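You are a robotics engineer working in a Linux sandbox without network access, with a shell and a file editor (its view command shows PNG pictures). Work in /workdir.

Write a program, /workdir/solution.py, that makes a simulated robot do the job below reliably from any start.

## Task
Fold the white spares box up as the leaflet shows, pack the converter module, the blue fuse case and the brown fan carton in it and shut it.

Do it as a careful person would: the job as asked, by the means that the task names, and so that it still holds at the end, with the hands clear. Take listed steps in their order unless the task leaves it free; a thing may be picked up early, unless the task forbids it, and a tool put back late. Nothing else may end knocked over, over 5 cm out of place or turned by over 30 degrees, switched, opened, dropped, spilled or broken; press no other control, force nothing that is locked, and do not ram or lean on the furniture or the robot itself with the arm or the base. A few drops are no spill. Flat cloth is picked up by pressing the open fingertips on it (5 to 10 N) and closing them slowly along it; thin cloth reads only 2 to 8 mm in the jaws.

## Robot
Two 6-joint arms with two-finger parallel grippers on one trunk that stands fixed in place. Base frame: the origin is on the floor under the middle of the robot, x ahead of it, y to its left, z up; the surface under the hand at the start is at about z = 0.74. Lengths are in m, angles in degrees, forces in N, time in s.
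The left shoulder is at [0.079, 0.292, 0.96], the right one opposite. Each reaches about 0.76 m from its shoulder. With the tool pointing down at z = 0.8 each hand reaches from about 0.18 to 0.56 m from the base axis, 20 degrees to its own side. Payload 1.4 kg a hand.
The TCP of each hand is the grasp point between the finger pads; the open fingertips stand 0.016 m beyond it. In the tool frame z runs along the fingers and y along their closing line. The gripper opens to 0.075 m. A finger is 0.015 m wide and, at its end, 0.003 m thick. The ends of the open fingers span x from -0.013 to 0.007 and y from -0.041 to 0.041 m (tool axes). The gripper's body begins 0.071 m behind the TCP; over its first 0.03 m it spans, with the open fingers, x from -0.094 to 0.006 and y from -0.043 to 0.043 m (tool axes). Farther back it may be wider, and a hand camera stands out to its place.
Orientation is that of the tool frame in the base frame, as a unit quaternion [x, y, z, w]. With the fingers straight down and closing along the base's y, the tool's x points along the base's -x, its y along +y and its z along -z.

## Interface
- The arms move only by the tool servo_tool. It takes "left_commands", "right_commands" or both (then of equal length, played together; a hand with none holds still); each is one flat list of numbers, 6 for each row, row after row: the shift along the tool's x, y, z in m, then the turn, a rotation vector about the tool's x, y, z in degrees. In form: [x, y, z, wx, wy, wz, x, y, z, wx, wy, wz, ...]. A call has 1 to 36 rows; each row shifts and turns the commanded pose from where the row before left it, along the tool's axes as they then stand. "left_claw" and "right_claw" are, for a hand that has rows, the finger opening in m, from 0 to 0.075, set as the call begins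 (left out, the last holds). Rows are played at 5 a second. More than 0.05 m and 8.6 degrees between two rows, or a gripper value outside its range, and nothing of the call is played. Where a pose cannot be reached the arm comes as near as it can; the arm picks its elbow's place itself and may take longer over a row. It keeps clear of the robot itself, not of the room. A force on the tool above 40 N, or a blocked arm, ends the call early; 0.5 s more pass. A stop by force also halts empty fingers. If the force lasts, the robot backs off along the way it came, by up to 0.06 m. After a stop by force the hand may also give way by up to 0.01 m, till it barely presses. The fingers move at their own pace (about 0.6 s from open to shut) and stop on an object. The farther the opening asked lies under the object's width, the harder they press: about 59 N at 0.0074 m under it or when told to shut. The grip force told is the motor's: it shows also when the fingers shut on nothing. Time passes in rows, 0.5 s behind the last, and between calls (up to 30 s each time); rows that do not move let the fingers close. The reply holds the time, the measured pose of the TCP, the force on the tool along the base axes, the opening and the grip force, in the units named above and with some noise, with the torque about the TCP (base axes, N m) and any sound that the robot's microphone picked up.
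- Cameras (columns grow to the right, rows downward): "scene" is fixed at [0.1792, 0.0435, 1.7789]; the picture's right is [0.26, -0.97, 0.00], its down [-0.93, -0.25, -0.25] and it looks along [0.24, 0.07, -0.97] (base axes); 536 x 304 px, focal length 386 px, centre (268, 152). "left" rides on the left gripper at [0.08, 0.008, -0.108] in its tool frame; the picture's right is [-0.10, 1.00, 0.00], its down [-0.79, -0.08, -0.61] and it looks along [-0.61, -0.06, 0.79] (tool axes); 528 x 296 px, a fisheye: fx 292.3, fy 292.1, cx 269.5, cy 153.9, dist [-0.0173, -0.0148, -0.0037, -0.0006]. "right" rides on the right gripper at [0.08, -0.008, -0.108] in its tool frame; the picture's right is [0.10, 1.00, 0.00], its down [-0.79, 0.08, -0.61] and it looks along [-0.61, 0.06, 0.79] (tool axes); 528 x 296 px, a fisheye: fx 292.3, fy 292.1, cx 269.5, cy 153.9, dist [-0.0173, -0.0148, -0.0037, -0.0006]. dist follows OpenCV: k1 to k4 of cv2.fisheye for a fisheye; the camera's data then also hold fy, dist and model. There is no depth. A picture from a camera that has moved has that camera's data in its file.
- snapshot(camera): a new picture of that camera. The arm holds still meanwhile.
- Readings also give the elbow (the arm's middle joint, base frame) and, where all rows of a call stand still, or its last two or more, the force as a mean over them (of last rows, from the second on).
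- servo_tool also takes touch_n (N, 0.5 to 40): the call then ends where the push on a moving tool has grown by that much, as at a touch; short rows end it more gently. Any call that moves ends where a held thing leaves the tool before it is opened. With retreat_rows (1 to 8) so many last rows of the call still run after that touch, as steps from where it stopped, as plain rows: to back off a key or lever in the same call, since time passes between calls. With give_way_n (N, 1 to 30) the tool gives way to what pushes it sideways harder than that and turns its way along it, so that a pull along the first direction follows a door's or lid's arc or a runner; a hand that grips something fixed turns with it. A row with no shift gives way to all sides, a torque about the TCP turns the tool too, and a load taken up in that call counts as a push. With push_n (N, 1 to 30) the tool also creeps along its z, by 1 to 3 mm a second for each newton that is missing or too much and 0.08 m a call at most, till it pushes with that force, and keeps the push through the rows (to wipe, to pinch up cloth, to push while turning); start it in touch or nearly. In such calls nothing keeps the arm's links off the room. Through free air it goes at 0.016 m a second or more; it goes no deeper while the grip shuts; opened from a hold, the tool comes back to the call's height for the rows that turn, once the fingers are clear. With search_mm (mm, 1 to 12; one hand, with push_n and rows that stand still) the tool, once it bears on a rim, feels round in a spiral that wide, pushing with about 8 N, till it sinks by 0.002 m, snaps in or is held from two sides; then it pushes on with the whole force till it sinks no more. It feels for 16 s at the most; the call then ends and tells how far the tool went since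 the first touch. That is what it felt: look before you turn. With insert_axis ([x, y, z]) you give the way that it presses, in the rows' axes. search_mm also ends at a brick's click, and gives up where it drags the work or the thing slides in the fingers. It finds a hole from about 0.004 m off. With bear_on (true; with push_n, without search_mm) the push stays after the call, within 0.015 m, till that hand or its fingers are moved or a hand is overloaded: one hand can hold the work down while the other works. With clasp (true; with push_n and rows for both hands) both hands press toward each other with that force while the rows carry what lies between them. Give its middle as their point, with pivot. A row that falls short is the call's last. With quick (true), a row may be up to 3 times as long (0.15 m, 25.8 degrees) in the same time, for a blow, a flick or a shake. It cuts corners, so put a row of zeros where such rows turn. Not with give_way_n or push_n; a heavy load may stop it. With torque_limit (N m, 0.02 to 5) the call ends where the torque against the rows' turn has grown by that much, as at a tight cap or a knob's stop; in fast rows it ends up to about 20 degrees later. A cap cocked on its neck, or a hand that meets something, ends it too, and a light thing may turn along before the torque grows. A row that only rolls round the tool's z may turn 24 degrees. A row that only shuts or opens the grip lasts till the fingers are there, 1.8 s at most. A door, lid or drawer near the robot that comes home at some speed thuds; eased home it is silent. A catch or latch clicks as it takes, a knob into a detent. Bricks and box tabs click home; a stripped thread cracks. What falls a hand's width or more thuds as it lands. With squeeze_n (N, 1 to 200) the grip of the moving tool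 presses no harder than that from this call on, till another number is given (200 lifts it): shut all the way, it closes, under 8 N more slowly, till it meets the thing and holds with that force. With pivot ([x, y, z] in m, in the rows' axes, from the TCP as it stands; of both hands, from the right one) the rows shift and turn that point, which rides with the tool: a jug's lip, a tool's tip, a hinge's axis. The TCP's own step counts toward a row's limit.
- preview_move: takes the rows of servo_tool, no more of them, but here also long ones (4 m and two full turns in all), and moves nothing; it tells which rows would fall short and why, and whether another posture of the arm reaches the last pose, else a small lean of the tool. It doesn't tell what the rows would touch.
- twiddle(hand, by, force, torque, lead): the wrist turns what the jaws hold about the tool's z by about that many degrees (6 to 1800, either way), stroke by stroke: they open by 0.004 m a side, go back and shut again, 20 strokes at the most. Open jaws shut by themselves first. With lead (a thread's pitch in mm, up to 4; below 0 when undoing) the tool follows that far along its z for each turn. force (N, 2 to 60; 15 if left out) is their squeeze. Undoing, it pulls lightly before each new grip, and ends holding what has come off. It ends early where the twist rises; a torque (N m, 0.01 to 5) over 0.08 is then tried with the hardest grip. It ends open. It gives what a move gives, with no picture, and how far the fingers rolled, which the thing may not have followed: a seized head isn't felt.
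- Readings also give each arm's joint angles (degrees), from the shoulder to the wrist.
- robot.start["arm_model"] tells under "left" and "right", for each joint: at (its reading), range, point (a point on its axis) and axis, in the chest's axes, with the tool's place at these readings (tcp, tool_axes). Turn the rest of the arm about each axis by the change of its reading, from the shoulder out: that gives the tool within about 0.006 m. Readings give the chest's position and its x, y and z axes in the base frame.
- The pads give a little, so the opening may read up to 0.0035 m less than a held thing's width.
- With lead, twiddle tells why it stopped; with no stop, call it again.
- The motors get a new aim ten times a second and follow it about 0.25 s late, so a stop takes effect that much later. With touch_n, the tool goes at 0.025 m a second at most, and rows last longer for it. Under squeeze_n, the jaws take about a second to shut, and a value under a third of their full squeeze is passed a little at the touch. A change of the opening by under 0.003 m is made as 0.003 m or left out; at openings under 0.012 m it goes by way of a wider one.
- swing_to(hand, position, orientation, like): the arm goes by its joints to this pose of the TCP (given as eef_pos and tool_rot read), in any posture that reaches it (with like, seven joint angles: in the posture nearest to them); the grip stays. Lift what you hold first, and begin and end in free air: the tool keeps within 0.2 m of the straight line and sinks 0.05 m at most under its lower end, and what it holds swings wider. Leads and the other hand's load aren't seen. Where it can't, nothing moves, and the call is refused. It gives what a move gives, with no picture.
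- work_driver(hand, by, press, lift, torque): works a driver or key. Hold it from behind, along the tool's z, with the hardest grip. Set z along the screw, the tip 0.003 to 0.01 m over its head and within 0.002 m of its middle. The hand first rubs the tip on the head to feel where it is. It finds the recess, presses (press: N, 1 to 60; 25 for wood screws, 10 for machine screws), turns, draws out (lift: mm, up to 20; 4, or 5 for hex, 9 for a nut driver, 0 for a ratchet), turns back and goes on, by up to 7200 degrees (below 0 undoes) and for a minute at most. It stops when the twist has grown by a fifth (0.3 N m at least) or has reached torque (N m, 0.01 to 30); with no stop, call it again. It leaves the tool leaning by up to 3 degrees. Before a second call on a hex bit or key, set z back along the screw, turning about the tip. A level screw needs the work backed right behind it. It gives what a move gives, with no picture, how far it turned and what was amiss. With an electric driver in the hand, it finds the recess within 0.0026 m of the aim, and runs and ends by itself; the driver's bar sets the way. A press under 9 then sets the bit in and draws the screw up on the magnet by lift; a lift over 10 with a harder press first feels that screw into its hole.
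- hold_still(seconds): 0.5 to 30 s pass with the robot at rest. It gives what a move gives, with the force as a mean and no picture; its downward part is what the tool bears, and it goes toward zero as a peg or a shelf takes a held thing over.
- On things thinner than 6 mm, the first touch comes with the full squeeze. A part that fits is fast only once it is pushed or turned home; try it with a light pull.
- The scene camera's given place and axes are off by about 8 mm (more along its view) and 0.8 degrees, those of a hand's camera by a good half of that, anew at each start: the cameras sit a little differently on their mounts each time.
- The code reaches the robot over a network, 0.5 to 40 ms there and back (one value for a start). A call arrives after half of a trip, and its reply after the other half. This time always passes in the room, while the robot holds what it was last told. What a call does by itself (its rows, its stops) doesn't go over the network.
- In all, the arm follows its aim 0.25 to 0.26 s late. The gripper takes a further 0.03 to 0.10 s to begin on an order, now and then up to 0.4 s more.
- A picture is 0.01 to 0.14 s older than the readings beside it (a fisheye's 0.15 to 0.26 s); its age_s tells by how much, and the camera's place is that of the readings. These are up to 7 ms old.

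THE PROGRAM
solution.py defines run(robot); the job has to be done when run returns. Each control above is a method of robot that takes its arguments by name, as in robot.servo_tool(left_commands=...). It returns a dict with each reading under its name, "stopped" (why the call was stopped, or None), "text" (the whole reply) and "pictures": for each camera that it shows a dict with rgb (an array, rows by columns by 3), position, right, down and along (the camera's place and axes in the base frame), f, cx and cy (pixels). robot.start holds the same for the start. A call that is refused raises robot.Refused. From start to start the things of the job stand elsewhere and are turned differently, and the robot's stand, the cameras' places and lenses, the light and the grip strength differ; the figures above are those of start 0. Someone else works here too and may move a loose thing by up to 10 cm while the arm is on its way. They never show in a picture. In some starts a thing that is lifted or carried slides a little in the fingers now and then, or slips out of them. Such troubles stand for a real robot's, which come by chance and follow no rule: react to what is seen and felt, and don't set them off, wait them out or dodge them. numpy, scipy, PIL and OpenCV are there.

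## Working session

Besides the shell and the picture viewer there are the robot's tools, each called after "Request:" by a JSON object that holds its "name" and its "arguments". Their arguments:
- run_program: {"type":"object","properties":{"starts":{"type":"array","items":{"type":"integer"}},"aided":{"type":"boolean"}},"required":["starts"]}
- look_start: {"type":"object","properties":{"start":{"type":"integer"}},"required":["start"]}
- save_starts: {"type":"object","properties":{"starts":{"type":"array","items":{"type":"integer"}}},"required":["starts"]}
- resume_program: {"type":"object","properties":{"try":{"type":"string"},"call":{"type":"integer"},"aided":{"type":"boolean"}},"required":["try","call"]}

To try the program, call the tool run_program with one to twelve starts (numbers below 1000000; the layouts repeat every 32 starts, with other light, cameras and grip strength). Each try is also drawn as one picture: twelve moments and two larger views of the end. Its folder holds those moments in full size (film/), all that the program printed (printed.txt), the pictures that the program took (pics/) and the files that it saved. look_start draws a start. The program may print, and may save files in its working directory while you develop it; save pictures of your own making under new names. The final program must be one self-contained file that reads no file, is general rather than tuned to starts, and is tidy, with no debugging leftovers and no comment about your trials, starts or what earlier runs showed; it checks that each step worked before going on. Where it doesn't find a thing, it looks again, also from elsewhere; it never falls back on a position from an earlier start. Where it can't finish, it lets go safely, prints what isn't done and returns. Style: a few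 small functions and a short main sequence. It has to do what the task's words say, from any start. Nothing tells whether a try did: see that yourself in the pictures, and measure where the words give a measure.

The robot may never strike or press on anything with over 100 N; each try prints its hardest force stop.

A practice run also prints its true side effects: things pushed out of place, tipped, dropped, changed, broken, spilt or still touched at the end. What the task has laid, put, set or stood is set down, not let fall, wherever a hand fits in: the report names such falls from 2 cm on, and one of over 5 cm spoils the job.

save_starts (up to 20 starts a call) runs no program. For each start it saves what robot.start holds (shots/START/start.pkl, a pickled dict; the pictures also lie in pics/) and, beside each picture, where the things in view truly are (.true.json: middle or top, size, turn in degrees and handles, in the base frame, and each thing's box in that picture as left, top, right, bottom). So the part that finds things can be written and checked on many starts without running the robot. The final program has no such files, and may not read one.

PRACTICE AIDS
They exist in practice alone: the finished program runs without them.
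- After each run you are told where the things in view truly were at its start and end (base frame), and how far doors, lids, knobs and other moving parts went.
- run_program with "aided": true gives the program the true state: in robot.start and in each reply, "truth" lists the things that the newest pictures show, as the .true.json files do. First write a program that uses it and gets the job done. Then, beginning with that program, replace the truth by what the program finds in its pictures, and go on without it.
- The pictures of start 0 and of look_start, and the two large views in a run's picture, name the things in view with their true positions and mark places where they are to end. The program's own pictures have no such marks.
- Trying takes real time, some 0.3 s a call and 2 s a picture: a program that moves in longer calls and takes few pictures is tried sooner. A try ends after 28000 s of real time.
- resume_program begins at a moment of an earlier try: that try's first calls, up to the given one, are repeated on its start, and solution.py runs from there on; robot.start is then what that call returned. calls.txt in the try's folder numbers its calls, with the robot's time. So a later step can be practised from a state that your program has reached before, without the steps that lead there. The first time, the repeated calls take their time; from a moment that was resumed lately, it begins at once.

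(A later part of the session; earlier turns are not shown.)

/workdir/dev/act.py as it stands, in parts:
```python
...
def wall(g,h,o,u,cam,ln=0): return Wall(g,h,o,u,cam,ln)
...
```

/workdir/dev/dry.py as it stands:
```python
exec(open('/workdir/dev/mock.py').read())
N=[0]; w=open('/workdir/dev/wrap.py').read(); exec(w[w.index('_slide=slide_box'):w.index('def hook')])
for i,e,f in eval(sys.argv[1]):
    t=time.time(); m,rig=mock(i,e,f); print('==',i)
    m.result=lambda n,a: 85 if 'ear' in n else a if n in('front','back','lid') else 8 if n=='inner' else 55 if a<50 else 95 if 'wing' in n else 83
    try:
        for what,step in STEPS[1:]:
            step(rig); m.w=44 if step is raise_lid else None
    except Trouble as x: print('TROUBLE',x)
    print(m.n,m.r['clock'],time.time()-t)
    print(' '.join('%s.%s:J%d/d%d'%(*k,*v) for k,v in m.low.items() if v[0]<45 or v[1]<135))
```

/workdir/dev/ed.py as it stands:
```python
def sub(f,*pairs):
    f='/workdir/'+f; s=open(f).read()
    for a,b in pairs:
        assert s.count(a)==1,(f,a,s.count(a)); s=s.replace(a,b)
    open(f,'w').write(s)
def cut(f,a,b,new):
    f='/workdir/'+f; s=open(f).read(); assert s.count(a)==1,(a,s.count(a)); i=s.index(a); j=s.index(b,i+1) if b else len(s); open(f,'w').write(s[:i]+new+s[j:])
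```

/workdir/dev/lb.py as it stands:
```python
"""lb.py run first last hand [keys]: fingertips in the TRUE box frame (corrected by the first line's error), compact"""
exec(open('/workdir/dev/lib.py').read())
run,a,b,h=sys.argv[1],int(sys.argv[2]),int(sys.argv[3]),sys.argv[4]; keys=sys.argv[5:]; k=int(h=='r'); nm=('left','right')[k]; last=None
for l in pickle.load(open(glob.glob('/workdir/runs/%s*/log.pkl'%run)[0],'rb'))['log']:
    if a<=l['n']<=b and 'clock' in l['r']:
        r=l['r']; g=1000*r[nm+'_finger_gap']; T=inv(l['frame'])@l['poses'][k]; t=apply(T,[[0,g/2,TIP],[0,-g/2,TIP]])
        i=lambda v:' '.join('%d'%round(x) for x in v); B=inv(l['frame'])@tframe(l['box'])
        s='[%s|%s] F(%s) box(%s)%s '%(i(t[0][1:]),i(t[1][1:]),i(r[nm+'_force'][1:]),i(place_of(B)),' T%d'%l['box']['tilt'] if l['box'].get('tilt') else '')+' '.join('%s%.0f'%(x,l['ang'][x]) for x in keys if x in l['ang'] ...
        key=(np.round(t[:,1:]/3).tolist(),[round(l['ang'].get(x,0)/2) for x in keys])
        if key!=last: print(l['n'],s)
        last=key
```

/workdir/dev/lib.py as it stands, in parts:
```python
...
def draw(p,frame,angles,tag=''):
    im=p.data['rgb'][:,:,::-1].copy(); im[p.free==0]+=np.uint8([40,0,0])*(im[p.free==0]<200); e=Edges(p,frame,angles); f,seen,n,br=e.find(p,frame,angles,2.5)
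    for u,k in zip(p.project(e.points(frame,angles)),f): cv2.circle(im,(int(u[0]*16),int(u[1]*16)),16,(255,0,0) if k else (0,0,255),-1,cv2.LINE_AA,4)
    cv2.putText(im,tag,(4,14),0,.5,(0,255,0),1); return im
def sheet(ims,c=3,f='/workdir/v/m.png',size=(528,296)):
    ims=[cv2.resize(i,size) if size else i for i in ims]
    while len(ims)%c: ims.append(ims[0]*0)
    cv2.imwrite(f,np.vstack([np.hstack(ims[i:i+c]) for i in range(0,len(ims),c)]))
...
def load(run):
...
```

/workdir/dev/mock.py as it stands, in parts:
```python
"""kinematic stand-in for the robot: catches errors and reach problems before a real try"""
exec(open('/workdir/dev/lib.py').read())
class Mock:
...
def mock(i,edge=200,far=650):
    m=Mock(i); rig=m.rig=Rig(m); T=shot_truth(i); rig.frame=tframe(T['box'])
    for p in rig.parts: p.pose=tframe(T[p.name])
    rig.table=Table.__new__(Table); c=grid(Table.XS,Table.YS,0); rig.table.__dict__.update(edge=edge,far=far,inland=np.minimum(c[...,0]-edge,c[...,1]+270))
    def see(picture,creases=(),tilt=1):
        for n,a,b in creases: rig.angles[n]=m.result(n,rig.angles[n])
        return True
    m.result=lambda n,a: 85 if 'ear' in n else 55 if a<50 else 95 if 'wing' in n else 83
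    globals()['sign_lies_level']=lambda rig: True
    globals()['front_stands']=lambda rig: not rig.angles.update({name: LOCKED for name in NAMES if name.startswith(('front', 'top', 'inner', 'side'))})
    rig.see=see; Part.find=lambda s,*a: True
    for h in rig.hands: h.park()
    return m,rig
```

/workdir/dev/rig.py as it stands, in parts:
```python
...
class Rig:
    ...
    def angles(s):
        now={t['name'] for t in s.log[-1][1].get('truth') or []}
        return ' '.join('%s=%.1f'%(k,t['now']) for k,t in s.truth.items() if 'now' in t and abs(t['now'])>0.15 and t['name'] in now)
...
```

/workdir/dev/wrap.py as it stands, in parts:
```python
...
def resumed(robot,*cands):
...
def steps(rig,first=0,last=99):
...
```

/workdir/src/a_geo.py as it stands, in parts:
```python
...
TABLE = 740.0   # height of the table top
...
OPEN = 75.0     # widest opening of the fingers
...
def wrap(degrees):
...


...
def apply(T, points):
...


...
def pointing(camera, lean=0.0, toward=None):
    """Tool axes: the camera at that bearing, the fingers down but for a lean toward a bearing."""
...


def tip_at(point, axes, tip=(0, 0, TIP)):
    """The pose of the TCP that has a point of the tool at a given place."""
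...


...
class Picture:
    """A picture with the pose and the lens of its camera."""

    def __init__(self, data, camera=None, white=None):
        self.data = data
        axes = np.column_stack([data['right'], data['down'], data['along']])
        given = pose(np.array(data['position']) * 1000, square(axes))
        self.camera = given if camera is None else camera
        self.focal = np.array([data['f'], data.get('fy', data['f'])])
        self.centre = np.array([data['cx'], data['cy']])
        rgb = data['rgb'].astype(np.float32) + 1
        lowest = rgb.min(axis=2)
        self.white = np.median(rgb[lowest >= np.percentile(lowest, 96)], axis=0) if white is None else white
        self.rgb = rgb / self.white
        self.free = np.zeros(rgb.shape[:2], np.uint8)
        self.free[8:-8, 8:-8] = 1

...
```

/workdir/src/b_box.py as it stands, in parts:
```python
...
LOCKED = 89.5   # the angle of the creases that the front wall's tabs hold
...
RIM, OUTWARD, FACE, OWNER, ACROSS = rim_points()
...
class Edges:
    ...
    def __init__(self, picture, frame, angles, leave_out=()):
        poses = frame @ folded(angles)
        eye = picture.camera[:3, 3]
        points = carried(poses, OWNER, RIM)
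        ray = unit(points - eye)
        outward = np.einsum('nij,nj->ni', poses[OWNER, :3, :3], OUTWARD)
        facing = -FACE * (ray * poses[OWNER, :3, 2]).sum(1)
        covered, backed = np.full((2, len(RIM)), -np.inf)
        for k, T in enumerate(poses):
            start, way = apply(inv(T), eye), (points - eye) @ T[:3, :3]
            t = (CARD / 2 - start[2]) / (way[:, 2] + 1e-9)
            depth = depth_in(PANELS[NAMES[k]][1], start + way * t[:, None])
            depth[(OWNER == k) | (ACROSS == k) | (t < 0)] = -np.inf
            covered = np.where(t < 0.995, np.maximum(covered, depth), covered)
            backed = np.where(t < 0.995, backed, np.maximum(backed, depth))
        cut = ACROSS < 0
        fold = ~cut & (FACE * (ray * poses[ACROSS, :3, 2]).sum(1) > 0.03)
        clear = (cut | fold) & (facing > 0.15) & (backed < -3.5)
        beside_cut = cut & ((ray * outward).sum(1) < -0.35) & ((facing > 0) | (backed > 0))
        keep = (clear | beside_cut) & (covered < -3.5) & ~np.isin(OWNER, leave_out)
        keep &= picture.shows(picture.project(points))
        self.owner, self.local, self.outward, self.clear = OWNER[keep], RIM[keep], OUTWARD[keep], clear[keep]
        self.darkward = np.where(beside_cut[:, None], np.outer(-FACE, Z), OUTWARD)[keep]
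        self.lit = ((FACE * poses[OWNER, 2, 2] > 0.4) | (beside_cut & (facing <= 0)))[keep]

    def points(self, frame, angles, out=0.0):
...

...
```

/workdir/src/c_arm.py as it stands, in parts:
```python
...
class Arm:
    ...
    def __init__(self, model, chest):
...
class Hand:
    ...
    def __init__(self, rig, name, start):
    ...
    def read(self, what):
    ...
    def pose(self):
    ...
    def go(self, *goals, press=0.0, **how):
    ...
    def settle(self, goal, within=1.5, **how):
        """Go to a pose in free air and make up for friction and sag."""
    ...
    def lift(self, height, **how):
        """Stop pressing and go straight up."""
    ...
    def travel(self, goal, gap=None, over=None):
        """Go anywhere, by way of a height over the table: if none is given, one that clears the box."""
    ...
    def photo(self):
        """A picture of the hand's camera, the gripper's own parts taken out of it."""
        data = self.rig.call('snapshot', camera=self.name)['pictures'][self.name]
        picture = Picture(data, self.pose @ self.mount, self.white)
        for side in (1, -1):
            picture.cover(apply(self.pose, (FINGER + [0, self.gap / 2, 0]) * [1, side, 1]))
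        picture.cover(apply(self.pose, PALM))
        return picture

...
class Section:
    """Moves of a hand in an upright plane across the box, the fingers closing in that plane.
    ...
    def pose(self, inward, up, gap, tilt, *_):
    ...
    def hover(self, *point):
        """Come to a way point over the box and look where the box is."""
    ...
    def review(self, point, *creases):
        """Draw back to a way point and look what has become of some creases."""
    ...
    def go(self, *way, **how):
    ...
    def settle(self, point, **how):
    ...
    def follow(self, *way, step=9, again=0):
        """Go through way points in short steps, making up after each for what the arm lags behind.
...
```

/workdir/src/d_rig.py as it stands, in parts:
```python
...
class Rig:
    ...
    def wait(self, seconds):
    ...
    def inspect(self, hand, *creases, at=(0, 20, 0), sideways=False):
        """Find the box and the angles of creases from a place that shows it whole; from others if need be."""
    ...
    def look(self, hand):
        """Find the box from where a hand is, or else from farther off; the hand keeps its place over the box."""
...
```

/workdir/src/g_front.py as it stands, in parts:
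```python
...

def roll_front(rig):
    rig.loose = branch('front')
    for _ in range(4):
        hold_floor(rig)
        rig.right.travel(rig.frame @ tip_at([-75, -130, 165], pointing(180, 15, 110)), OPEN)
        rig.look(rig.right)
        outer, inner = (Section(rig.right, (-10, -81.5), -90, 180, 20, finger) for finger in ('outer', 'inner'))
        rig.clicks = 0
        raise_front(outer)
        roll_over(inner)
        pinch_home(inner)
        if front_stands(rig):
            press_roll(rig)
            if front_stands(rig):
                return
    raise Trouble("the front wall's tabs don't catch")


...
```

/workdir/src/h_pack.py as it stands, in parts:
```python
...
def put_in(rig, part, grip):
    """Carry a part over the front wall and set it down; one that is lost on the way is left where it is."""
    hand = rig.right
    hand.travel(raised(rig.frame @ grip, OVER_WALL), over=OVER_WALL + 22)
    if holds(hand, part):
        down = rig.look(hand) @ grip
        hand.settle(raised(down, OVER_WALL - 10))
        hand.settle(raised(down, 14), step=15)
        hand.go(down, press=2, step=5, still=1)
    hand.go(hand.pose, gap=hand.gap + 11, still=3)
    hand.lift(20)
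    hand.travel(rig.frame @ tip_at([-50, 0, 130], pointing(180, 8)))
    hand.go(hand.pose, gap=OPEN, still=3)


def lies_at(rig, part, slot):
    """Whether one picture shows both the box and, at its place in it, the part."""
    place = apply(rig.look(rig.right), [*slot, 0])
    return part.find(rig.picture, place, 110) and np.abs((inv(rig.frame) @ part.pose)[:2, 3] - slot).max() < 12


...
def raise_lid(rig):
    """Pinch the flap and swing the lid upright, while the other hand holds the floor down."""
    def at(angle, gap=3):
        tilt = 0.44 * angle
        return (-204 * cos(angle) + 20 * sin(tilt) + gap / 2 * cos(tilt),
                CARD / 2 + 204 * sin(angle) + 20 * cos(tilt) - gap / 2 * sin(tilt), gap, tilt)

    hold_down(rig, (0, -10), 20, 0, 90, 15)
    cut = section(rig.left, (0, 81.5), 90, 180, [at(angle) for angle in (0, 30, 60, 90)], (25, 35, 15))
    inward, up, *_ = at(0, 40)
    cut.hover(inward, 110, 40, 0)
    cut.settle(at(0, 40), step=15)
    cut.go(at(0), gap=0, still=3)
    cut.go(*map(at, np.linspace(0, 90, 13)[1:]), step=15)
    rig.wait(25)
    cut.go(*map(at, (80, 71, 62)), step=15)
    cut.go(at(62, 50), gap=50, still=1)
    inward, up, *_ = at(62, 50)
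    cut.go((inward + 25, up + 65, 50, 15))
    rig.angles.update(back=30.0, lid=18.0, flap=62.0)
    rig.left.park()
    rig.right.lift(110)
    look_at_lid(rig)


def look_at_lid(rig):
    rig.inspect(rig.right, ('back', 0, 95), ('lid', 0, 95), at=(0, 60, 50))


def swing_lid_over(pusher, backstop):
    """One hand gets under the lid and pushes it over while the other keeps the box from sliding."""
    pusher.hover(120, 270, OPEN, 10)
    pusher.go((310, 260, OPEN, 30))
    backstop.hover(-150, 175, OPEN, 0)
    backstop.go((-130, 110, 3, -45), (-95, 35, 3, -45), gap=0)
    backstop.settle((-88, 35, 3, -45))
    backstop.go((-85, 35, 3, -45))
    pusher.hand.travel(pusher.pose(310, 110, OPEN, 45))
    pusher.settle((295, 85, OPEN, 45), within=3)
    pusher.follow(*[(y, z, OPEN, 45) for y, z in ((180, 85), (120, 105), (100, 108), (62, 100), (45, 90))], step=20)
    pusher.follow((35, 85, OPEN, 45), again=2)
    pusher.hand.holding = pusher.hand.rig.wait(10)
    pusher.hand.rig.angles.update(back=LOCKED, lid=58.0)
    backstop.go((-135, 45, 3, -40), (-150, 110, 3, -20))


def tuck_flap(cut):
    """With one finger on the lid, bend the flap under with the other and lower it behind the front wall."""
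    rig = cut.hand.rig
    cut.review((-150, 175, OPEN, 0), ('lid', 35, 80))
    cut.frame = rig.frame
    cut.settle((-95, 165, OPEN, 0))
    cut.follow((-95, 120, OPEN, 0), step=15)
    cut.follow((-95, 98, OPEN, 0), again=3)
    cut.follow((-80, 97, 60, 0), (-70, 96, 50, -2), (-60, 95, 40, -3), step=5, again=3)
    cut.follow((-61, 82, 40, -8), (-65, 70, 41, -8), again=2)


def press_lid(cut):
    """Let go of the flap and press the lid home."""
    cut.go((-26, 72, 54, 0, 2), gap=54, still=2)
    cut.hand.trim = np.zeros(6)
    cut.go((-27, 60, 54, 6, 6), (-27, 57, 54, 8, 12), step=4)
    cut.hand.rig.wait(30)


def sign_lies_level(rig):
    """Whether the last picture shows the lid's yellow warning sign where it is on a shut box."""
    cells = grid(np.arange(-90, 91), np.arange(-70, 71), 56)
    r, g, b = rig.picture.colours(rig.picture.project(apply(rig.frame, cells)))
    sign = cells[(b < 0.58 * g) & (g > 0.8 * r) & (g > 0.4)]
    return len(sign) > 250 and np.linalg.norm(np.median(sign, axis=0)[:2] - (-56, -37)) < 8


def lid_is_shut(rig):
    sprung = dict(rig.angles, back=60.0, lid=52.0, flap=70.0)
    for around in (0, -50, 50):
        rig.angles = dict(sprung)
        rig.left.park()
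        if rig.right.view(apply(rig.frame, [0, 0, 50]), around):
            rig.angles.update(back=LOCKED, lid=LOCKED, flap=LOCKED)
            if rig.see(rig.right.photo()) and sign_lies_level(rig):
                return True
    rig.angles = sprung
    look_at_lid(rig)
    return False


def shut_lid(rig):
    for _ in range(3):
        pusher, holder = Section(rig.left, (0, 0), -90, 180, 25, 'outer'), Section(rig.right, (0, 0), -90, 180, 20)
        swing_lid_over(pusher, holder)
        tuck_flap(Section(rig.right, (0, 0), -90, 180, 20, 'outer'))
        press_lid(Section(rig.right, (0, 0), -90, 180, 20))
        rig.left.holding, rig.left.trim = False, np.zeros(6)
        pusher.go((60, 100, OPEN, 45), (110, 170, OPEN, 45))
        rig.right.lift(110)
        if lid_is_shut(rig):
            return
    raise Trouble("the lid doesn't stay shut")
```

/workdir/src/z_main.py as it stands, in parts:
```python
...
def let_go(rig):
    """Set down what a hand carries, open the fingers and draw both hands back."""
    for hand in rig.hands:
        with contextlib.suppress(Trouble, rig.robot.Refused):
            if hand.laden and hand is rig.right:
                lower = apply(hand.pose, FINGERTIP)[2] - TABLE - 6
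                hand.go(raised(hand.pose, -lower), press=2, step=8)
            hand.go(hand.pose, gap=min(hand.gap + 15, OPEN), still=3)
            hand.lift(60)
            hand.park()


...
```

```bash
cd /workdir; python3 - <<'E'
import sys; sys.path.insert(0,'/workdir/dev')
from ed import *
sub('src/h_pack.py',('''    rig = cut.hand.rig
    cut.review((-150, 175, OPEN, 0), ('lid', 35, 80))
    cut.frame = rig.frame
''','''    cut.hover(-150, 175, OPEN, 0)
'''),('''    hand.lift(20)
    hand.travel(rig.frame @ tip_at([-50, 0, 130], pointing(180, 8)))
    hand.go(hand.pose, gap=OPEN, still=3)
''','''    hand.lift(60)
'''),('''    place = apply(rig.look(rig.right), [*slot, 0])
''','''    rig.right.travel(rig.frame @ tip_at([-55, 0, 130], pointing(180, 10)), OPEN, over=120)
    place = apply(rig.look(rig.right), [*slot, 0])
'''),('''        pusher, holder = Section(rig.left, (0, 0), -90, 180, 25, 'outer'), Section(rig.right, (0, 0), -90, 180, 20)
        swing_lid_over(pusher, holder)
''','''        pusher = Section(rig.left, (0, 0), -90, 180, 25, 'outer')
        swing_lid_over(pusher, Section(rig.right, (0, 0), -90, 180, 20))
'''))
sub('dev/mock.py',("Part.find=lambda s,*a: True","Part.find=lambda s,p,m,r: True if r!=110 else not setattr(s,'pose',pose(m))"))
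E
python3 dev/dry.py '[(18,265,750),(7,325,735),(3,350,760)]' | grep -v "^0 "
cat > solution.py <<'E'
exec(open('/workdir/dev/wrap.py').read())
def main(robot):
    VERB[0]=1
    rig=resumed(robot,('099_start6',1124),('099_start0',963)); steps(rig,7)
E
```

```text
== 18
502 1291.6000000000029 6.421520233154297
drag.r:J43/d547 pinch_home.r:J52/d134 press_roll.l:J74/d8 carry_box.l:J67/d4 raise_lid.l:J74/d129
== 7
532 1345.0000000000025 7.14803409576416
press_roll.l:J69/d6 carry_box.l:J51/d4 raise_lid.l:J74/d129
== 3
519 1310.500000000003 6.080557823181152
turn_box.l:J42/d619 fold_ear.l:J33/d175 pinch_home.r:J42/d139 press_roll.l:J61/d6 carry_box.l:J70/d3
```

Request:
{"name": "resume_program", "arguments": {"try": "099_start6", "call": 1124, "aided": true}}

```text
start 6: the program ran to its end; ended at 2870 s after 342 calls; force stops 3, the hardest at 40 N; side effects: none; picture: runs/100_start6/film.png
truly, at the start (base frame, m): white spares box middle [0.381, 0.34, 0.741], turned -29.0 degrees; converter module middle [0.519, -0.032, 0.749], turned -93.0 degrees; white spares box inside top [0.382, 0.342, 0.743], turned -29.0 degrees; blue fuse case middle [0.361, -0.171, 0.749], turned -147.0 degrees; brown fan carton middle [0.375, -0.019, 0.749], turned -35.0 degrees; white spares box front wall middle [0.329, 0.245, 0.741], turned to -0.0 degrees (shut 90.0, open 0.0); white spares box wall top middle [0.315, 0.219, 0.741], turned to -0.0 degrees (shut 90.0, open 0.0); white spares box inner wall middle [0.301, 0.193, 0.741], turned to -0.0 degrees (shut 90.0, open 0.0); white spares box left front ear middle [0.217, 0.307, 0.741], turned to -0.0 degrees (shut 90.0, open 0.0); white spares box right front ear middle [0.442, 0.185, 0.741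], turned to -0.0 degrees (shut 90.0, open 0.0); white spares box left side middle [0.269, 0.402, 0.741], turned to 0.0 degrees (shut 90.0, open 0.0); white spares box right side middle [0.494, 0.279, 0.741], turned to 0.0 degrees (shut 90.0, open 0.0); white spares box back wall middle [0.433, 0.435, 0.741], turned to -0.0 degrees (shut 90.0, open 0.0); white spares box left back ear middle [0.32, 0.496, 0.741], turned to 0.0 degrees (shut 90.0, open 0.0); white spares box right back ear middle [0.545, 0.374, 0.741], turned to 0.0 degrees (shut 90.0, open 0.0); leaflet middle [0.684, 0.256, 0.873], turned -101.0 degrees
truly, at the end (base frame, m): white spares box middle [0.421, 0.0, 0.741], turned 1.0 degrees; converter module middle [0.398, 0.037, 0.752], turned -180.0 degrees; white spares box inside top [0.421, 0.001, 0.743], turned 1.0 degrees; blue fuse case middle [0.389, -0.028, 0.752], turned -180.0 degrees; brown fan carton middle [0.473, -0.009, 0.752], turned 1.0 degrees; white spares box left front ear middle [0.349, -0.08, 0.768], turned to 89.6 degrees (shut 90.0, open 0.0); white spares box left lid wing middle [0.323, 0.075, 0.855], turned to 91.6 degrees (shut 90.0, open 0.0); white spares box lid flap middle [0.42, 0.062, 0.945], turned to 37.2 degrees (shut 90.0, open 0.0); white spares box wall top middle [0.422, -0.079, 0.795], turned to 83.4 degrees (shut 90.0, open 0.0); white spares box left side middle [0.319, -0.002, 0.768], turned to 89.1 degrees (shut 90.0, open 0.0); white spares box front wall middle [0.422, -0.082, 0.768], turned to 89.5 degrees (shut 90.0, open 0.0); white spares box inner wall middle [0.422, -0.075, 0.769], turned to 95.8 degrees (shut 90.0, open 0.0); white spares box lid middle [0.419, 0.097, 0.857], turned to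 53.0 degrees (shut 90.0, open 0.0); white spares box left back ear middle [0.347, 0.078, 0.768], turned to 86.6 degrees (shut 90.0, open 0.0); white spares box right lid wing middle [0.517, 0.078, 0.855], turned to 88.7 degrees (shut 90.0, open 0.0); white spares box back wall middle [0.419, 0.098, 0.762], turned to 50.5 degrees (shut 90.0, open 0.0)
truly, parts that move: white spares box front wall turns from 90 (shut) to 0 (open) degrees: -0 at the start, -0.9 to 91.1 on the way, 89.5 at the end; white spares box wall top turns from 90 (shut) to 0 (open) degrees: -0 at the start, -0.1 to 89.1 on the way, 83.4 at the end; white spares box inner wall turns from 90 (shut) to 0 (open) degrees: -0 at the start, -0.5 to 109.1 on the way, 95.8 at the end; white spares box left front ear turns from 90 (shut) to 0 (open) degrees: -0 at the start, -3.9 to 138.8 on the way, 89.6 at the end; white spares box right front ear turns from 90 (shut) to 0 (open) degrees: -0 at the start, -3.6 to 141.1 on the way, 89.6 at the end; white spares box left side turns from 90 (shut) to 0 (open) degrees: 0 at the start, 0 to 136.5 on the way, 89.1 at the end; white spares box right side turns from 90 (shut) to 0 (open) degrees: 0 at the start, 0 to 136.3 on the way, 89.1 at the end; white spares box back wall turns from 90 (shut) to 0 (open) degrees: -0 at the start, -1.5 to 90.5 on the way, 50.5 at the end
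```

Request:
{"name": "resume_program", "arguments": {"try": "099_start0", "call": 963, "aided": true}}

```text
start 0: the program ran to its end; ended at 2295 s after 151 calls; force stops 1, the hardest at 40 N; side effects: none; picture: runs/101_start0/film.png
truly, at the start (base frame, m): white spares box middle [0.415, 0.133, 0.741], turned -5.0 degrees; converter module middle [0.571, -0.081, 0.749], turned -130.0 degrees; white spares box inside top [0.415, 0.135, 0.743], turned -5.0 degrees; blue fuse case middle [0.406, -0.308, 0.749], turned -120.0 degrees; brown fan carton middle [0.434, -0.145, 0.749], turned 18.0 degrees; white spares box left side middle [0.287, 0.144, 0.741], turned to 0.0 degrees (shut 90.0, open 0.0); white spares box back wall middle [0.424, 0.241, 0.741], turned to -0.0 degrees (shut 90.0, open 0.0); white spares box left back ear middle [0.297, 0.251, 0.741], turned to 0.0 degrees (shut 90.0, open 0.0); white spares box front wall middle [0.406, 0.025, 0.741], turned to -0.0 degrees (shut 90.0, open 0.0); white spares box left front ear middle [0.278, 0.037, 0.741], turned to -0.0 degrees (shut 90.0, open 0.0); white spares box wall top middle [0.403, -0.005, 0.741], turned to -0.0 degrees (shut 90.0, open 0.0); white spares box right side middle [0.543, 0.122, 0.741], turned to 0.0 degrees (shut 90.0, open 0.0); white spares box lid middle [0.433, 0.344, 0.741], turned to 0.0 degrees (shut 90.0, open 0.0); white spares box left lid wing middle [0.317, 0.357, 0.741], turned to 0.0 degrees (shut 90.0, open 0.0); white spares box right back ear middle [0.552, 0.229, 0.741], turned to 0.0 degrees (shut 90.0, open 0.0); white spares box inner wall middle [0.4, -0.034, 0.741], turned to -0.0 degrees (shut 90.0, open 0.0)
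truly, at the end (base frame, m): white spares box middle [0.431, 0.021, 0.741], turned -3.0 degrees; converter module middle [0.401, 0.055, 0.752], turned 177.0 degrees; white spares box inside top [0.432, 0.023, 0.743], turned -3.0 degrees; blue fuse case middle [0.393, -0.005, 0.752], turned 177.0 degrees; brown fan carton middle [0.474, 0.01, 0.752], turned -3.0 degrees; white spares box left lid wing middle [0.339, 0.114, 0.86], turned to 90.8 degrees (shut 90.0, open 0.0); white spares box lid flap middle [0.435, 0.101, 0.936], turned to 81.6 degrees (shut 90.0, open 0.0); white spares box lid middle [0.437, 0.13, 0.858], turned to 45.3 degrees (shut 90.0, open 0.0); white spares box left back ear middle [0.363, 0.105, 0.768], turned to 86.5 degrees (shut 90.0, open 0.0); white spares box left side middle [0.33, 0.026, 0.768], turned to 89.1 degrees (shut 90.0, open 0.0); white spares box back wall middle [0.436, 0.12, 0.762], turned to 49.8 degrees (shut 90.0, open 0.0); white spares box wall top middle [0.427, -0.057, 0.795], turned to 88.9 degrees (shut 90.0, open 0.0); white spares box inner wall middle [0.428, -0.053, 0.769], turned to 90.3 degrees (shut 90.0, open 0.0); white spares box front wall middle [0.427, -0.061, 0.768], turned to 89.5 degrees (shut 90.0, open 0.0); white spares box right side middle [0.533, 0.016, 0.768], turned to 89.1 degrees (shut 90.0, open 0.0); leaflet middle [0.715, 0.228, 0.873], turned -92.0 degrees
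truly, parts that move: white spares box left side turns from 90 (shut) to 0 (open) degrees: 0 at the start, 0 to 138.5 on the way, 89.1 at the end; white spares box back wall turns from 90 (shut) to 0 (open) degrees: -0 at the start, -1.4 to 90.5 on the way, 49.8 at the end; white spares box left back ear turns from 90 (shut) to 0 (open) degrees: 0 at the start, -7.9 to 141.2 on the way, 86.5 at the end; white spares box front wall turns from 90 (shut) to 0 (open) degrees: -0 at the start, -1.6 to 90 on the way, 89.5 at the end; white spares box left front ear turns from 90 (shut) to 0 (open) degrees: -0 at the start, -7.9 to 141.3 on the way, 89.6 at the end; white spares box wall top turns from 90 (shut) to 0 (open) degrees: -0 at the start, -0.1 to 98.3 on the way, 88.9 at the end; white spares box right side turns from 90 (shut) to 0 (open) degrees: 0 at the start, 0 to 137 on the way, 89.1 at the end; white spares box lid turns from 90 (shut) to 0 (open) degrees: 0 at the start, -0.6 to 77.2 on the way, 45.3 at the end
```

```bash
cd /workdir; for r in 100 101; do cut -c1-210 runs/${r}_*/out.txt | sed 's/ sL.*bw/ bw/' | head -34; done
```

```text
resumed 099_start6 1124
1135 r see [(130, 0.87)] [420  60   0] e[-10   8  -1   1] lid 16/5
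1148 r see [(151, 0.9)] [421  58   0] e[-9  6 -2  1] 
1158 r see [(127, 0.98)] [420  59   0] e[-10   7  -3   1] 
1166 r see [(160, 0.95)] [419  59   0] e[-11   7  -3   1] 
1177 r see [(102, 0.98)] [420  61   0] e[-10   8  -4   1] 
1190 r see [(134, 0.87)] [419  60   0] e[-11   7  -2   1] 
## 1190 pack_parts t=2407 real 1580 bw 30 wL 93 fw 90 iw 97 lid 5 wt 82 efR 90 sR 89 ebR 84 wR 89 fl 65
converter [398.  94.  -1.]/[408.  87. 179.] blue [387.  34.  -0.]/[397.  27. 179.] brown [472.  52.   1.]/[482.  42.   0.]
1192 l see [(74, 0.96)] [420  50   0] e[-10  -2   1   1] 
1195 r see [(82, 0.95)] [421  56   0] e[-9  4 -7  1] 
## 1222 swing_lid_over t=2450 real 1614 bw 90 wL 93 fw 90 iw 97 lid 55 wt 82 efR 90 sR 89 ebR 90 wR 89 fl 66
1224 r MISS [(68, 0.75), (69, 0.73), (67, 0.74)] [421  56   0] e[-7 15 -7  1] 
1226 r see [(197, 0.93)] [420  44   0] e[-7  5 -9  1] 
1228 r see [(74, 0.79)] [419  44   0] e[-8  5 -6  1] 
## 1260 tuck_flap t=2486 real 1653 bw 86 wL 93 fw 90 iw 97 lid 77 wt 82 efR 90 sR 89 ebR 89 wR 89 fl 88
## 1263 press_lid t=2521 real 1678 bw 86 wL 93 fw 90 iw 97 lid 77 wt 82 efR 90 sR 89 ebR 89 wR 89 fl 87
1268 r see [(181, 0.87)] [420  49   0] e[-8  3 -3  1] lid 90/44
1270 r see [(135, 0.78)] [418  49  -1] e[-10   3   6   0] bw 90/50 lid 90/44
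1272 r MISS [(86, 0.74), (86, 0.74), (86, 0.74)] [418  49  -1] e[-10   3   6   0] lid 90/44
1274 r see [(254, 0.82)] [421  50   0] e[-7  4 -5  1] lid 46/44
## 1274 lid_is_shut=False t=2542 real 1696 bw 50 wL 92 fw 90 iw 97 lid 44 wt 82 efR 90 sR 89 ebR 86 wR 89 fl 83
1276 l MISS [(46, 0.87), (46, 0.87), (0, 0.0)] [421  50   0] e[-7  4 -5  1] 
1279 l see [(64, 1.0)] [402  15  -1] e[-26 -31   1   0] 
1281 l MISS [(1, 0.03), (25, 0.6), (5, 0.33)] [402  15  -1] e[-26 -31   1   0] 
1284 r MISS [(36, 0.53), (19, 0.7), (13, 0.52)] [402  15  -1] e[-26 -31   1   0] 
1287 r see [(95, 0.93)] [419  50   0] e[-9  4 -5  1] 
1289 r see [(10, 0.2)] [421  50   0] e[-8  4 -5  1] 
## 1316 swing_lid_over t=2618 real 1749 bw 88 wL 92 fw 90 iw 97 lid 63 wt 82 efR 90 sR 89 ebR 90 wR 89 fl 83
1318 r see [(75, 0.82)] [406   8   2] e[-12   8  -4   0] 
1320 r see [(79, 0.82)] [408   6   2] e[-10   5  -4   0] 
## 1352 tuck_flap t=2650 real 1782 bw 86 wL 92 fw 90 iw 97 lid 77 wt 82 efR 90 sR 89 ebR 89 wR 88 fl 90
1353 STOP stopped in row 2 (right hand): the force on the tool passed its limit at 40 N (the readings are from after the stop) ['press_lid:1629', 'go:770', 'play:633']
## 1356 press_lid t=2686 real 1809 bw 86 wL 92 fw 90 iw 96 lid 77 wt 83 efR 90 sR 89 ebR 89 wR 88 fl 90
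resumed 099_start0 963
974 r see [(114, 0.9)] [415  21  -4] e[-17  -5   1  -1] 
982 r see [(146, 0.94)] [416  20  -4] e[-15  -6   1  -1] 
993 r see [(108, 0.99)] [414  20  -4] e[-18  -6   0  -1] 
1004 r see [(142, 0.95)] [414  21  -3] e[-18  -4   0   0] 
1015 r see [(97, 0.99)] [416  21  -4] e[-16  -4   0  -1] 
1023 r see [(146, 0.91)] [411  18  -3] e[-20  -8  -3   0] 
## 1023 pack_parts t=2137 real 1529 wL 91 iw 91 fl 64 wt 88 lid 9 ebL 84 efL 90 fw 90 bw 27 efR 90 wR 92 sL 89 ebR 85 sR 89
converter [386.  55.  -4.]/[402.  59. 177.] blue [377.  -3.  -4.]/[394.   1. 176.] brown [453.   8.  -4.]/[475.  15.  -3.]
1025 l see [(105, 0.96)] [429  23  -3] e[-3 -2 -3  0] 
1028 r see [(78, 0.88)] [416  18  -4] e[-16  -8  -3  -1] 
## 1055 swing_lid_over t=2181 real 1558 wL 91 iw 91 fl 65 wt 88 lid 57 ebL 90 efL 90 fw 90 bw 90 efR 90 wR 92 sL 89 ebR 90 sR 89
1057 r see [(79, 0.86)] [411   9  -4] e[-18  -7  -2   0] 
## 1089 tuck_flap t=2212 real 1582 wL 91 iw 91 fl 88 wt 88 lid 77 ebL 89 efL 90 fw 89 bw 86 efR 90 wR 92 sL 89 ebR 89 sR 89
## 1092 press_lid t=2246 real 1606 wL 91 iw 90 fl 87 wt 89 lid 77 ebL 89 efL 90 fw 89 bw 86 efR 90 wR 92 sL 89 ebR 89 sR 89
1097 r see [(145, 0.83)] [414  14  -4] e[-18  -8   5  -1] lid 90/44
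1099 r MISS [(121, 0.67), (120, 0.67), (121, 0.67)] [414  14  -4] e[-18  -8   5  -1] bw 90/49 lid 90/44
1101 r MISS [(83, 0.7), (85, 0.71), (68, 0.65)] [414  14  -4] e[-18  -8   5  -1] lid 90/44
1103 r see [(214, 0.84)] [417  18  -4] e[-15  -4   1  -1] lid 31/44 fl 70/82
## 1103 lid_is_shut=False t=2270 real 1623 wL 91 iw 90 fl 82 wt 89 lid 44 ebL 86 efL 90 fw 90 bw 49 efR 90 wR 92 sL 89 ebR 86 sR 89
1105 l MISS [(35, 0.66), (8, 0.73), (0, 0.0)] [417  18  -4] e[-15  -4   1  -1] bw 5/49 lid 31/44 fl 70/82
1108 l MISS [(112, 0.6), (105, 0.57), (41, 0.22)] [417  18  -4] e[-15  -4   1  -1] bw 5/49 lid 31/44 fl 70/82
1110 l MISS [(10, 0.09), (11, 0.13), (34, 0.33)] [417  18  -4] e[-15  -4   1  -1] bw 5/49 lid 31/44 fl 70/82
1112 l MISS [(155, 0.68), (104, 0.44), (28, 0.31)] [417  18  -4] e[-14  -4   1  -1] bw 5/50 lid 31/45 fl 70/82
1114 l MISS [(125, 0.57), (124, 0.57), (48, 0.33)] [417  18  -4] e[-14  -4   1  -1] bw 5/50 lid 31/45 fl 70/82
TROUBLE the box is not to be seen
```

```bash
cd /workdir; python3 dev/lb.py 100_start6 1229 1264 r bw lid fl; python3 dev/lb.py 101_start0 1058 1092 r bw lid fl;  python3 dev/lb.py 101_start0 1050 1092 l bw lid fl | tail -8
```

```text
1229 [-20 169|-95 169] F(-3 -2) box(8 -5 -1) bw90 lid54 fl66
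1231 [-18 159|-93 159] F(0 1) box(8 -6 -1) bw90 lid54 fl66
1232 [-19 144|-94 145] F(2 1) box(8 -6 -1) bw90 lid54 fl66
1233 [-21 133|-96 133] F(1 0) box(8 -6 -1) bw90 lid54 fl66
1234 [-19 126|-94 126] F(1 2) box(8 -5 -1) bw90 lid56 fl66
1235 [-19 117|-94 117] F(2 2) box(8 -5 -1) bw90 lid60 fl66
1236 [-21 108|-96 108] F(1 2) box(8 -5 -1) bw90 lid64 fl66
1237 [-20 99|-95 100] F(0 2) box(8 -5 -1) bw90 lid68 fl66
1238 [-22 97|-93 97] F(-1 1) box(8 -6 -1) bw90 lid70 fl66
1239 [-22 97|-90 98] F(-2 1) box(8 -6 -1) bw90 lid70 fl66
1240 [-21 98|-85 98] F(-1 1) box(8 -6 -1) bw90 lid69 fl66
1241 [-19 99|-79 99] F(-2 2) box(8 -7 -1) bw90 lid69 fl66
1242 [-20 99|-77 99] F(-1 2) box(8 -7 -1) bw90 lid68 fl66
1243 [-21 96|-74 96] F(0 0) box(8 -7 -1) bw89 lid71 fl71
1244 [-22 97|-72 95] F(2 0) box(8 -7 -1) bw89 lid71 fl76
1245 [-21 97|-71 96] F(-2 0) box(8 -7 -1) bw89 lid71 fl77
1246 [-20 99|-70 98] F(0 1) box(8 -7 -1) bw88 lid71 fl77
1248 [-21 101|-65 99] F(-1 0) box(8 -6 -1) bw87 lid73 fl85
1249 [-22 100|-62 98] F(-1 1) box(8 -6 -1) bw86 lid74 fl88
1251 [-21 101|-61 99] F(-1 2) box(8 -5 -1) bw86 lid74 fl88
1253 [-17 94|-57 90] F(1 1) box(8 2 0) bw86 lid77 fl88
1254 [-17 94|-57 88] F(0 5) box(8 2 0) bw86 lid77 fl88
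1255 [-19 93|-59 87] F(2 3) box(8 2 0) bw86 lid77 fl88
1256 [-20 93|-59 87] F(2 5) box(8 2 0) bw86 lid77 fl88
1258 [-20 92|-60 85] F(0 11) box(8 2 0) bw86 lid77 fl88
1259 [-20 91|-60 84] F(-1 13) box(8 2 0) bw86 lid77 fl88
1261 [-16 89|-70 86] F(-4 20) box(9 2 0) bw86 lid77 fl88
1262 [-15 89|-69 93] F(-1 22) box(9 3 0) bw86 lid77 fl88
1058 [-20 170|-95 169] F(-2 0) box(18 7 0) bw90 lid56 fl65
1059 [-20 168|-95 167] F(0 -1) box(18 7 0) bw90 lid56 fl65
1060 [-20 158|-95 158] F(0 1) box(18 7 0) bw90 lid56 fl65
1061 [-19 145|-94 146] F(1 0) box(18 7 0) bw90 lid56 fl65
1062 [-20 133|-95 133] F(1 1) box(18 7 0) bw90 lid56 fl65
1063 [-19 123|-94 123] F(3 0) box(18 7 0) bw90 lid57 fl65
1064 [-19 118|-94 117] F(-1 2) box(18 7 0) bw90 lid59 fl65
1065 [-20 110|-95 110] F(0 2) box(18 7 0) bw90 lid63 fl65
1066 [-21 100|-95 100] F(2 1) box(18 7 0) bw90 lid68 fl65
1067 [-21 99|-92 99] F(0 1) box(18 7 0) bw90 lid68 fl65
1068 [-21 98|-89 98] F(-1 0) box(18 7 0) bw90 lid69 fl65
1069 [-21 99|-85 99] F(-2 1) box(18 6 0) bw90 lid68 fl65
1070 [-21 99|-81 99] F(0 1) box(18 6 0) bw90 lid68 fl65
1071 [-21 99|-78 99] F(-1 1) box(18 6 0) bw90 lid68 fl66
1072 [-21 98|-75 97] F(-1 1) box(18 6 0) bw90 lid70 fl72
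1073 [-21 98|-71 96] F(1 2) box(18 6 0) bw89 lid70 fl79
1075 [-21 99|-71 97] F(0 0) box(18 6 0) bw89 lid70 fl80
1076 [-21 100|-68 98] F(0 1) box(18 6 0) bw87 lid72 fl82
1077 [-22 99|-65 98] F(1 0) box(18 6 0) bw86 lid74 fl86
1078 [-23 100|-63 98] F(-1 0) box(18 6 0) bw86 lid74 fl89
1079 [-19 101|-59 98] F(-1 0) box(19 10 1) bw86 lid74 fl89
1082 [-19 96|-59 92] F(1 1) box(19 13 1) bw86 lid76 fl89
1083 [-20 93|-60 87] F(1 3) box(19 13 1) bw86 lid77 fl88
1086 [-21 91|-61 85] F(0 8) box(19 13 1) bw86 lid77 fl88
1089 [-21 89|-61 82] F(-4 16) box(19 13 1) bw86 lid77 fl88
1090 [-15 85|-70 82] F(-3 18) box(19 13 1) bw86 lid77 fl87
1091 [-14 85|-68 89] F(-3 20) box(19 13 1) bw86 lid77 fl87
1073 [97 34|44 87] F(0 1) box(18 6 0) bw89 lid70 fl79
1075 [97 34|44 87] F(0 1) box(18 6 0) bw89 lid70 fl80
1076 [96 33|44 87] F(-1 1) box(18 6 0) bw87 lid72 fl82
1077 [96 33|44 87] F(0 0) box(18 6 0) bw86 lid74 fl86
1078 [96 33|44 86] F(0 1) box(18 6 0) bw86 lid74 fl89
1082 [96 33|44 86] F(0 1) box(19 13 1) bw86 lid76 fl89
1086 [96 33|44 86] F(1 0) box(19 13 1) bw86 lid77 fl88
1092 [97 32|44 85] F(0 1) box(20 13 1) bw86 lid77 fl87
```

```bash
cd /workdir; python3 dev/lb.py 100_start6 1196 1228 l bw lid | tail -14; python3 dev/lb.py 100_start6 1196 1228 r; python3 dev/lb.py 101_start0 1029 1058 l bw lid | tail -12; python3 dev/lb.py 101_start0 1029 1058 r
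```

```text
1210 [185 56|131 108] F(1 -2) box(9 -9 -1) bw56 lid10
1211 [170 62|116 114] F(1 0) box(9 -9 -1) bw64 lid10
1212 [159 65|106 118] F(3 -2) box(9 -9 -1) bw69 lid10
1213 [148 67|95 119] F(2 -2) box(9 -9 -1) bw74 lid11
1214 [130 64|77 116] F(2 1) box(9 -9 -1) bw85 lid11
1215 [113 60|60 113] F(3 1) box(9 -9 -1) bw90 lid18
1216 [96 50|43 102] F(4 3) box(9 -10 -1) bw90 lid39
1217 [91 45|37 97] F(4 2) box(9 -10 -1) bw90 lid48
1218 [86 40|32 92] F(3 2) box(9 -10 -1) bw90 lid57
1219 [84 41|30 93] F(4 1) box(9 -10 -1) bw90 lid58
1222 [79 42|27 96] F(1 1) box(7 -14 -1) bw90 lid55
1223 [79 42|26 96] F(2 2) box(7 -15 -1) bw90 lid55
1225 [77 43|25 96] F(0 2) box(6 -17 -1) bw90 lid54
1227 [90 45|37 98] F(1 1) box(7 -5 -1) bw90 lid54
1196 [-99 36|-99 36] F(0 0) box(9 -4 -1) 
1197 [-92 36|-92 36] F(0 0) box(9 -4 -1) 
1198 [-90 35|-90 35] F(1 0) box(9 -4 -1) 
1199 [-87 36|-87 36] F(-2 0) box(9 -4 -1) 
1222 [-151 108|-151 108] F(0 -2) box(7 -14 -1) 
1223 [-75 177|-150 177] F(-1 0) box(7 -15 -1) 
1225 [-166 207|-218 206] F(0 1) box(6 -17 -1) 
1227 [-73 179|-148 179] F(1 1) box(7 -5 -1) 
1044 [181 56|127 108] F(1 0) box(16 4 1) bw61 lid16
1045 [171 59|118 111] F(1 0) box(16 4 1) bw65 lid17
1046 [161 61|107 113] F(2 0) box(16 4 1) bw70 lid18
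1047 [141 59|87 111] F(2 2) box(16 4 1) bw81 lid18
1048 [122 52|68 105] F(2 1) box(16 4 1) bw90 lid21
1049 [107 44|54 96] F(4 3) box(17 3 0) bw90 lid40
1050 [101 39|47 91] F(5 2) box(17 3 0) bw90 lid50
1051 [98 35|44 87] F(2 3) box(17 3 0) bw90 lid56
1052 [97 35|43 88] F(3 2) box(17 3 0) bw90 lid57
1053 [94 35|40 87] F(4 2) box(17 3 0) bw90 lid59
1055 [90 36|37 89] F(1 0) box(14 -2 0) bw90 lid57
1058 [99 35|46 88] F(2 2) box(18 7 0) bw90 lid56
1029 [-98 38|-98 38] F(-2 1) box(16 8 1) 
1030 [-91 36|-91 36] F(-1 0) box(16 8 1) 
1031 [-92 35|-92 35] F(1 1) box(16 8 1) 
1032 [-88 36|-88 36] F(-1 0) box(16 8 1) 
1049 [-89 35|-89 35] F(-2 0) box(17 3 0) 
1055 [-152 107|-152 107] F(0 -2) box(14 -2 0) 
1056 [-74 179|-149 179] F(-2 0) box(14 -2 0) 
1058 [-20 170|-95 169] F(-2 0) box(18 7 0) 
```

```bash
cd /workdir; cat > /tmp/t5.py <<'E'
exec(open('/workdir/dev/lib.py').read())
ims=[]
for run,ns in(('100',(1195,1224,1228)),('101',(1028,1057,1103))):
    L=load(run)
    for p in L['pics']:
        if p['n'] in ns: ims.append(draw(p['pic'],*p['fit'][:2],tag=str(p['n'])))
sheet(ims)
E
python3 /tmp/t5.py
```

```text
(no output)
```

View /workdir/v/m.png

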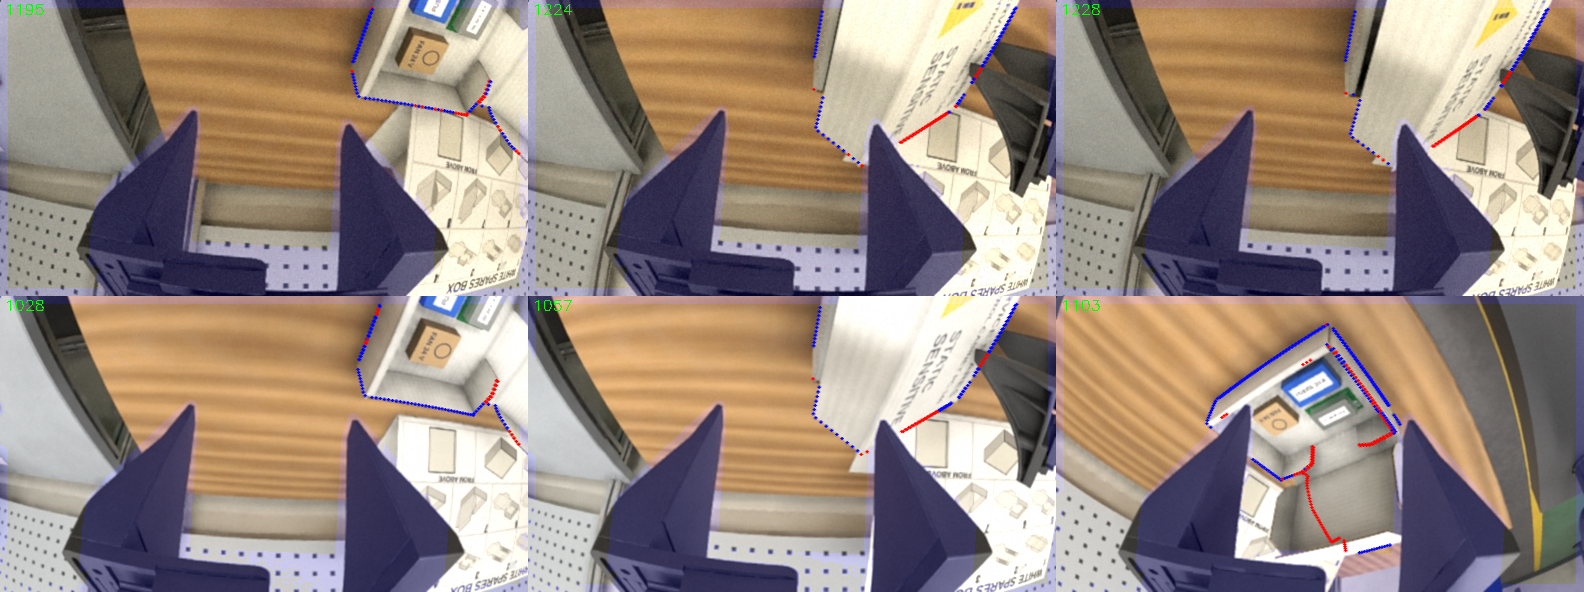

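```bash
cd /workdir; python3 - <<'E'
import sys; sys.path.insert(0,'/workdir/dev')
from ed import *
sub('src/g_front.py',('''        rig.right.travel(rig.frame @ tip_at([-75, -130, 165], pointing(180, 15, 110)), OPEN)
        rig.look(rig.right)
''','''        look_from_front(rig)
'''),('''def roll_front(rig):''','''def look_from_front(rig):
    rig.right.travel(rig.frame @ tip_at([-75, -130, 165], pointing(180, 15, 110)), OPEN)
    return rig.look(rig.right)


def roll_front(rig):'''))
cut('src/h_pack.py','def look_at_lid','def sign_lies_level','''def look_at_lid(rig):
    rig.inspect(rig.right, *[(name, rig.angles[name] - 18, rig.angles[name] + 18) for name in ('back', 'lid')],
                at=(0, 60, 50))


def swing_lid_over(pusher):
    """The left hand gets under the lid and pushes it over while the right keeps the box from sliding."""
    rig = pusher.hand.rig
    pusher.hover(120, 270, OPEN, 10)
    pusher.go((310, 260, OPEN, 30))
    before = look_from_front(rig)
    backstop = Section(rig.right, (0, 0), -90, 180, 20)
    backstop.go((-140, 120, 3, -30), (-97, 35, 3, -45), gap=0)
    backstop.settle((-88, 35, 3, -45))
    backstop.go((-85, 35, 3, -45))
    pusher.hand.travel(pusher.pose(310, 110, OPEN, 45))
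    pusher.settle((295, 85, OPEN, 45), within=3)
    pusher.follow(*[(y, z, OPEN, 45) for y, z in ((180, 85), (120, 105), (100, 108), (62, 100), (45, 90))], step=20)
    pusher.follow((36, 86, OPEN, 45), again=1)
    pusher.hand.holding = rig.wait(20)
    rig.angles.update(back=LOCKED, lid=56.0)
    backstop.go((-135, 45, 3, -40), (-150, 110, 3, -20))
    pusher.frame = pose((look_from_front(rig) - before)[:3, 3] * (1, 1, 0)) @ pusher.frame


def tuck_flap(pusher):
    """One finger lowers the lid while the other bends the flap under, behind the front wall.

    The left hand's lower finger backs the box meanwhile.
    """
    cut = Section(pusher.hand.rig.right, (0, 0), -90, 180, 20, 'outer')
    cut.go((-130, 170, OPEN, 0))
    cut.settle((-99, 152, OPEN, 0))
    cut.follow((-99, 112, OPEN, 0), step=15)
    cut.follow((-80, 100, OPEN, 0), again=2)
    pusher.follow((30, 88, OPEN, 45), again=2)
    cut.follow((-65, 97, 62, 0), (-51, 95, 48, 0), again=2)
    cut.follow((-56, 83, 53, 0), (-59, 73, 56, 0), again=2)


def press_lid(rig):
    """Let go of the flap and press the lid home."""
    cut = Section(rig.right, (0, 0), -90, 180, 20)
    cut.go((-3, 72, OPEN, 3), gap=OPEN, still=2)
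    cut.hand.trim = np.zeros(6)
    cut.go((-12, 62, OPEN, 8, 6), (-20, 56, OPEN, 10, 12), step=4)
    rig.wait(30)


''')
sub('src/h_pack.py',('''        swing_lid_over(pusher, Section(rig.right, (0, 0), -90, 180, 20))
        tuck_flap(Section(rig.right, (0, 0), -90, 180, 20, 'outer'))
        press_lid(Section(rig.right, (0, 0), -90, 180, 20))
''','''        swing_lid_over(pusher)
        tuck_flap(pusher)
        press_lid(rig)
'''),("rig.angles.update(back=30.0, lid=18.0, flap=62.0)","rig.angles.update(back=29.0, lid=12.0, flap=63.0)"),("back=60.0, lid=52.0, flap=70.0","back=51.0, lid=50.0, flap=80.0"))
sub('src/a_geo.py',("""    def __init__(self, data, camera=None, white=None):
        self.data = data
""","""    def __init__(self, data, camera=None, white=None, far=np.inf):
        self.data, self.far = data, far   # beyond far, the white leaflet may be the background
"""))
sub('src/b_box.py',("""        self.lit = ((FACE * poses[OWNER, 2, 2] > 0.4) | (beside_cut & (facing <= 0)))[keep]
""","""        over_wood = (points[:, 2] - TABLE) * ray[:, 0] < (points[:, 0] - picture.far) * ray[:, 2]
        self.lit = ((FACE * poses[OWNER, 2, 2] > 0.4) & over_wood | (beside_cut & (facing <= 0)))[keep]
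"""))
sub('src/a_geo.py',("far=np.inf","far=9999.0"))
sub('src/c_arm.py',("Picture(data, self.pose @ self.mount, self.white)","Picture(data, self.pose @ self.mount, self.white, self.rig.table.far if self.rig.table else 9999.0)"))
E
cat dev/t_see.py;  python3 dev/dry.py '[(18,265,750),(7,325,735),(3,350,760)]' | grep -v "^0 "
```

```text
"""t_see.py run [n...]: repeat the looks with creases, prior = truth but for the creases"""
exec(open('/workdir/dev/lib.py').read())
ns=[int(x) for x in sys.argv[2:]]; ims=[]
for run in sys.argv[1].split(','):
  L=load(run); known={}; out=[]
  for p in L['pics']:
    for k,t in p['truth'].items():
        if k in KEY and 'now' in t: known[KEY[k]]=t['now']
    if 'fit' not in p or not (p['n'] in ns if ns else p['creases']): continue
    rig=Rig.__new__(Rig); rig.frame=p['frame']; rig.angles={n:(known.get(n,a) if a!=0 else 0) for n,a in p['angles'].items()}
    for c in p['creases']: rig.angles[c[0]]=p['angles'][c[0]]
    fits=[]; _f=globals().setdefault('_fit',fit_box)
    def fit_box(*a,**k): r=_f(*a,**k); fits.append(r); return r
    t0=time.time(); ok=rig.see(p['pic'],p['creases'])
    out.append('%d %s(%d %.2f) '%(p['n'],'' if ok else 'MISS',fits[-1][2],fits[-1][3])+' '.join('%s %.0f/%.0f'%(ABB[c[0]],rig.angles[c[0]],known.get(c[0],-1)) for c in p['creases']))
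    if ns: ims.append(draw(p['pic'],*fits[-1][:2],str(p['n'])))
  print(run,' | '.join(out),'t %.2f'%(time.time()-t0))
if ims: sheet(ims,2 if len(ims)<5 else 3,size=(792,444) if len(ims)<5 else (528,296))
== 18
497 1296.3000000000022 5.390317916870117
drag.r:J43/d547 pinch_home.r:J52/d134 press_roll.l:J74/d8 carry_box.l:J67/d4 raise_lid.l:J74/d129
== 7
527 1349.5000000000018 5.852481842041016
press_roll.l:J69/d6 carry_box.l:J51/d4 raise_lid.l:J74/d129
== 3
514 1315.0000000000023 6.506004571914673
turn_box.l:J42/d619 fold_ear.l:J33/d175 pinch_home.r:J42/d139 press_roll.l:J61/d6 carry_box.l:J70/d3
```

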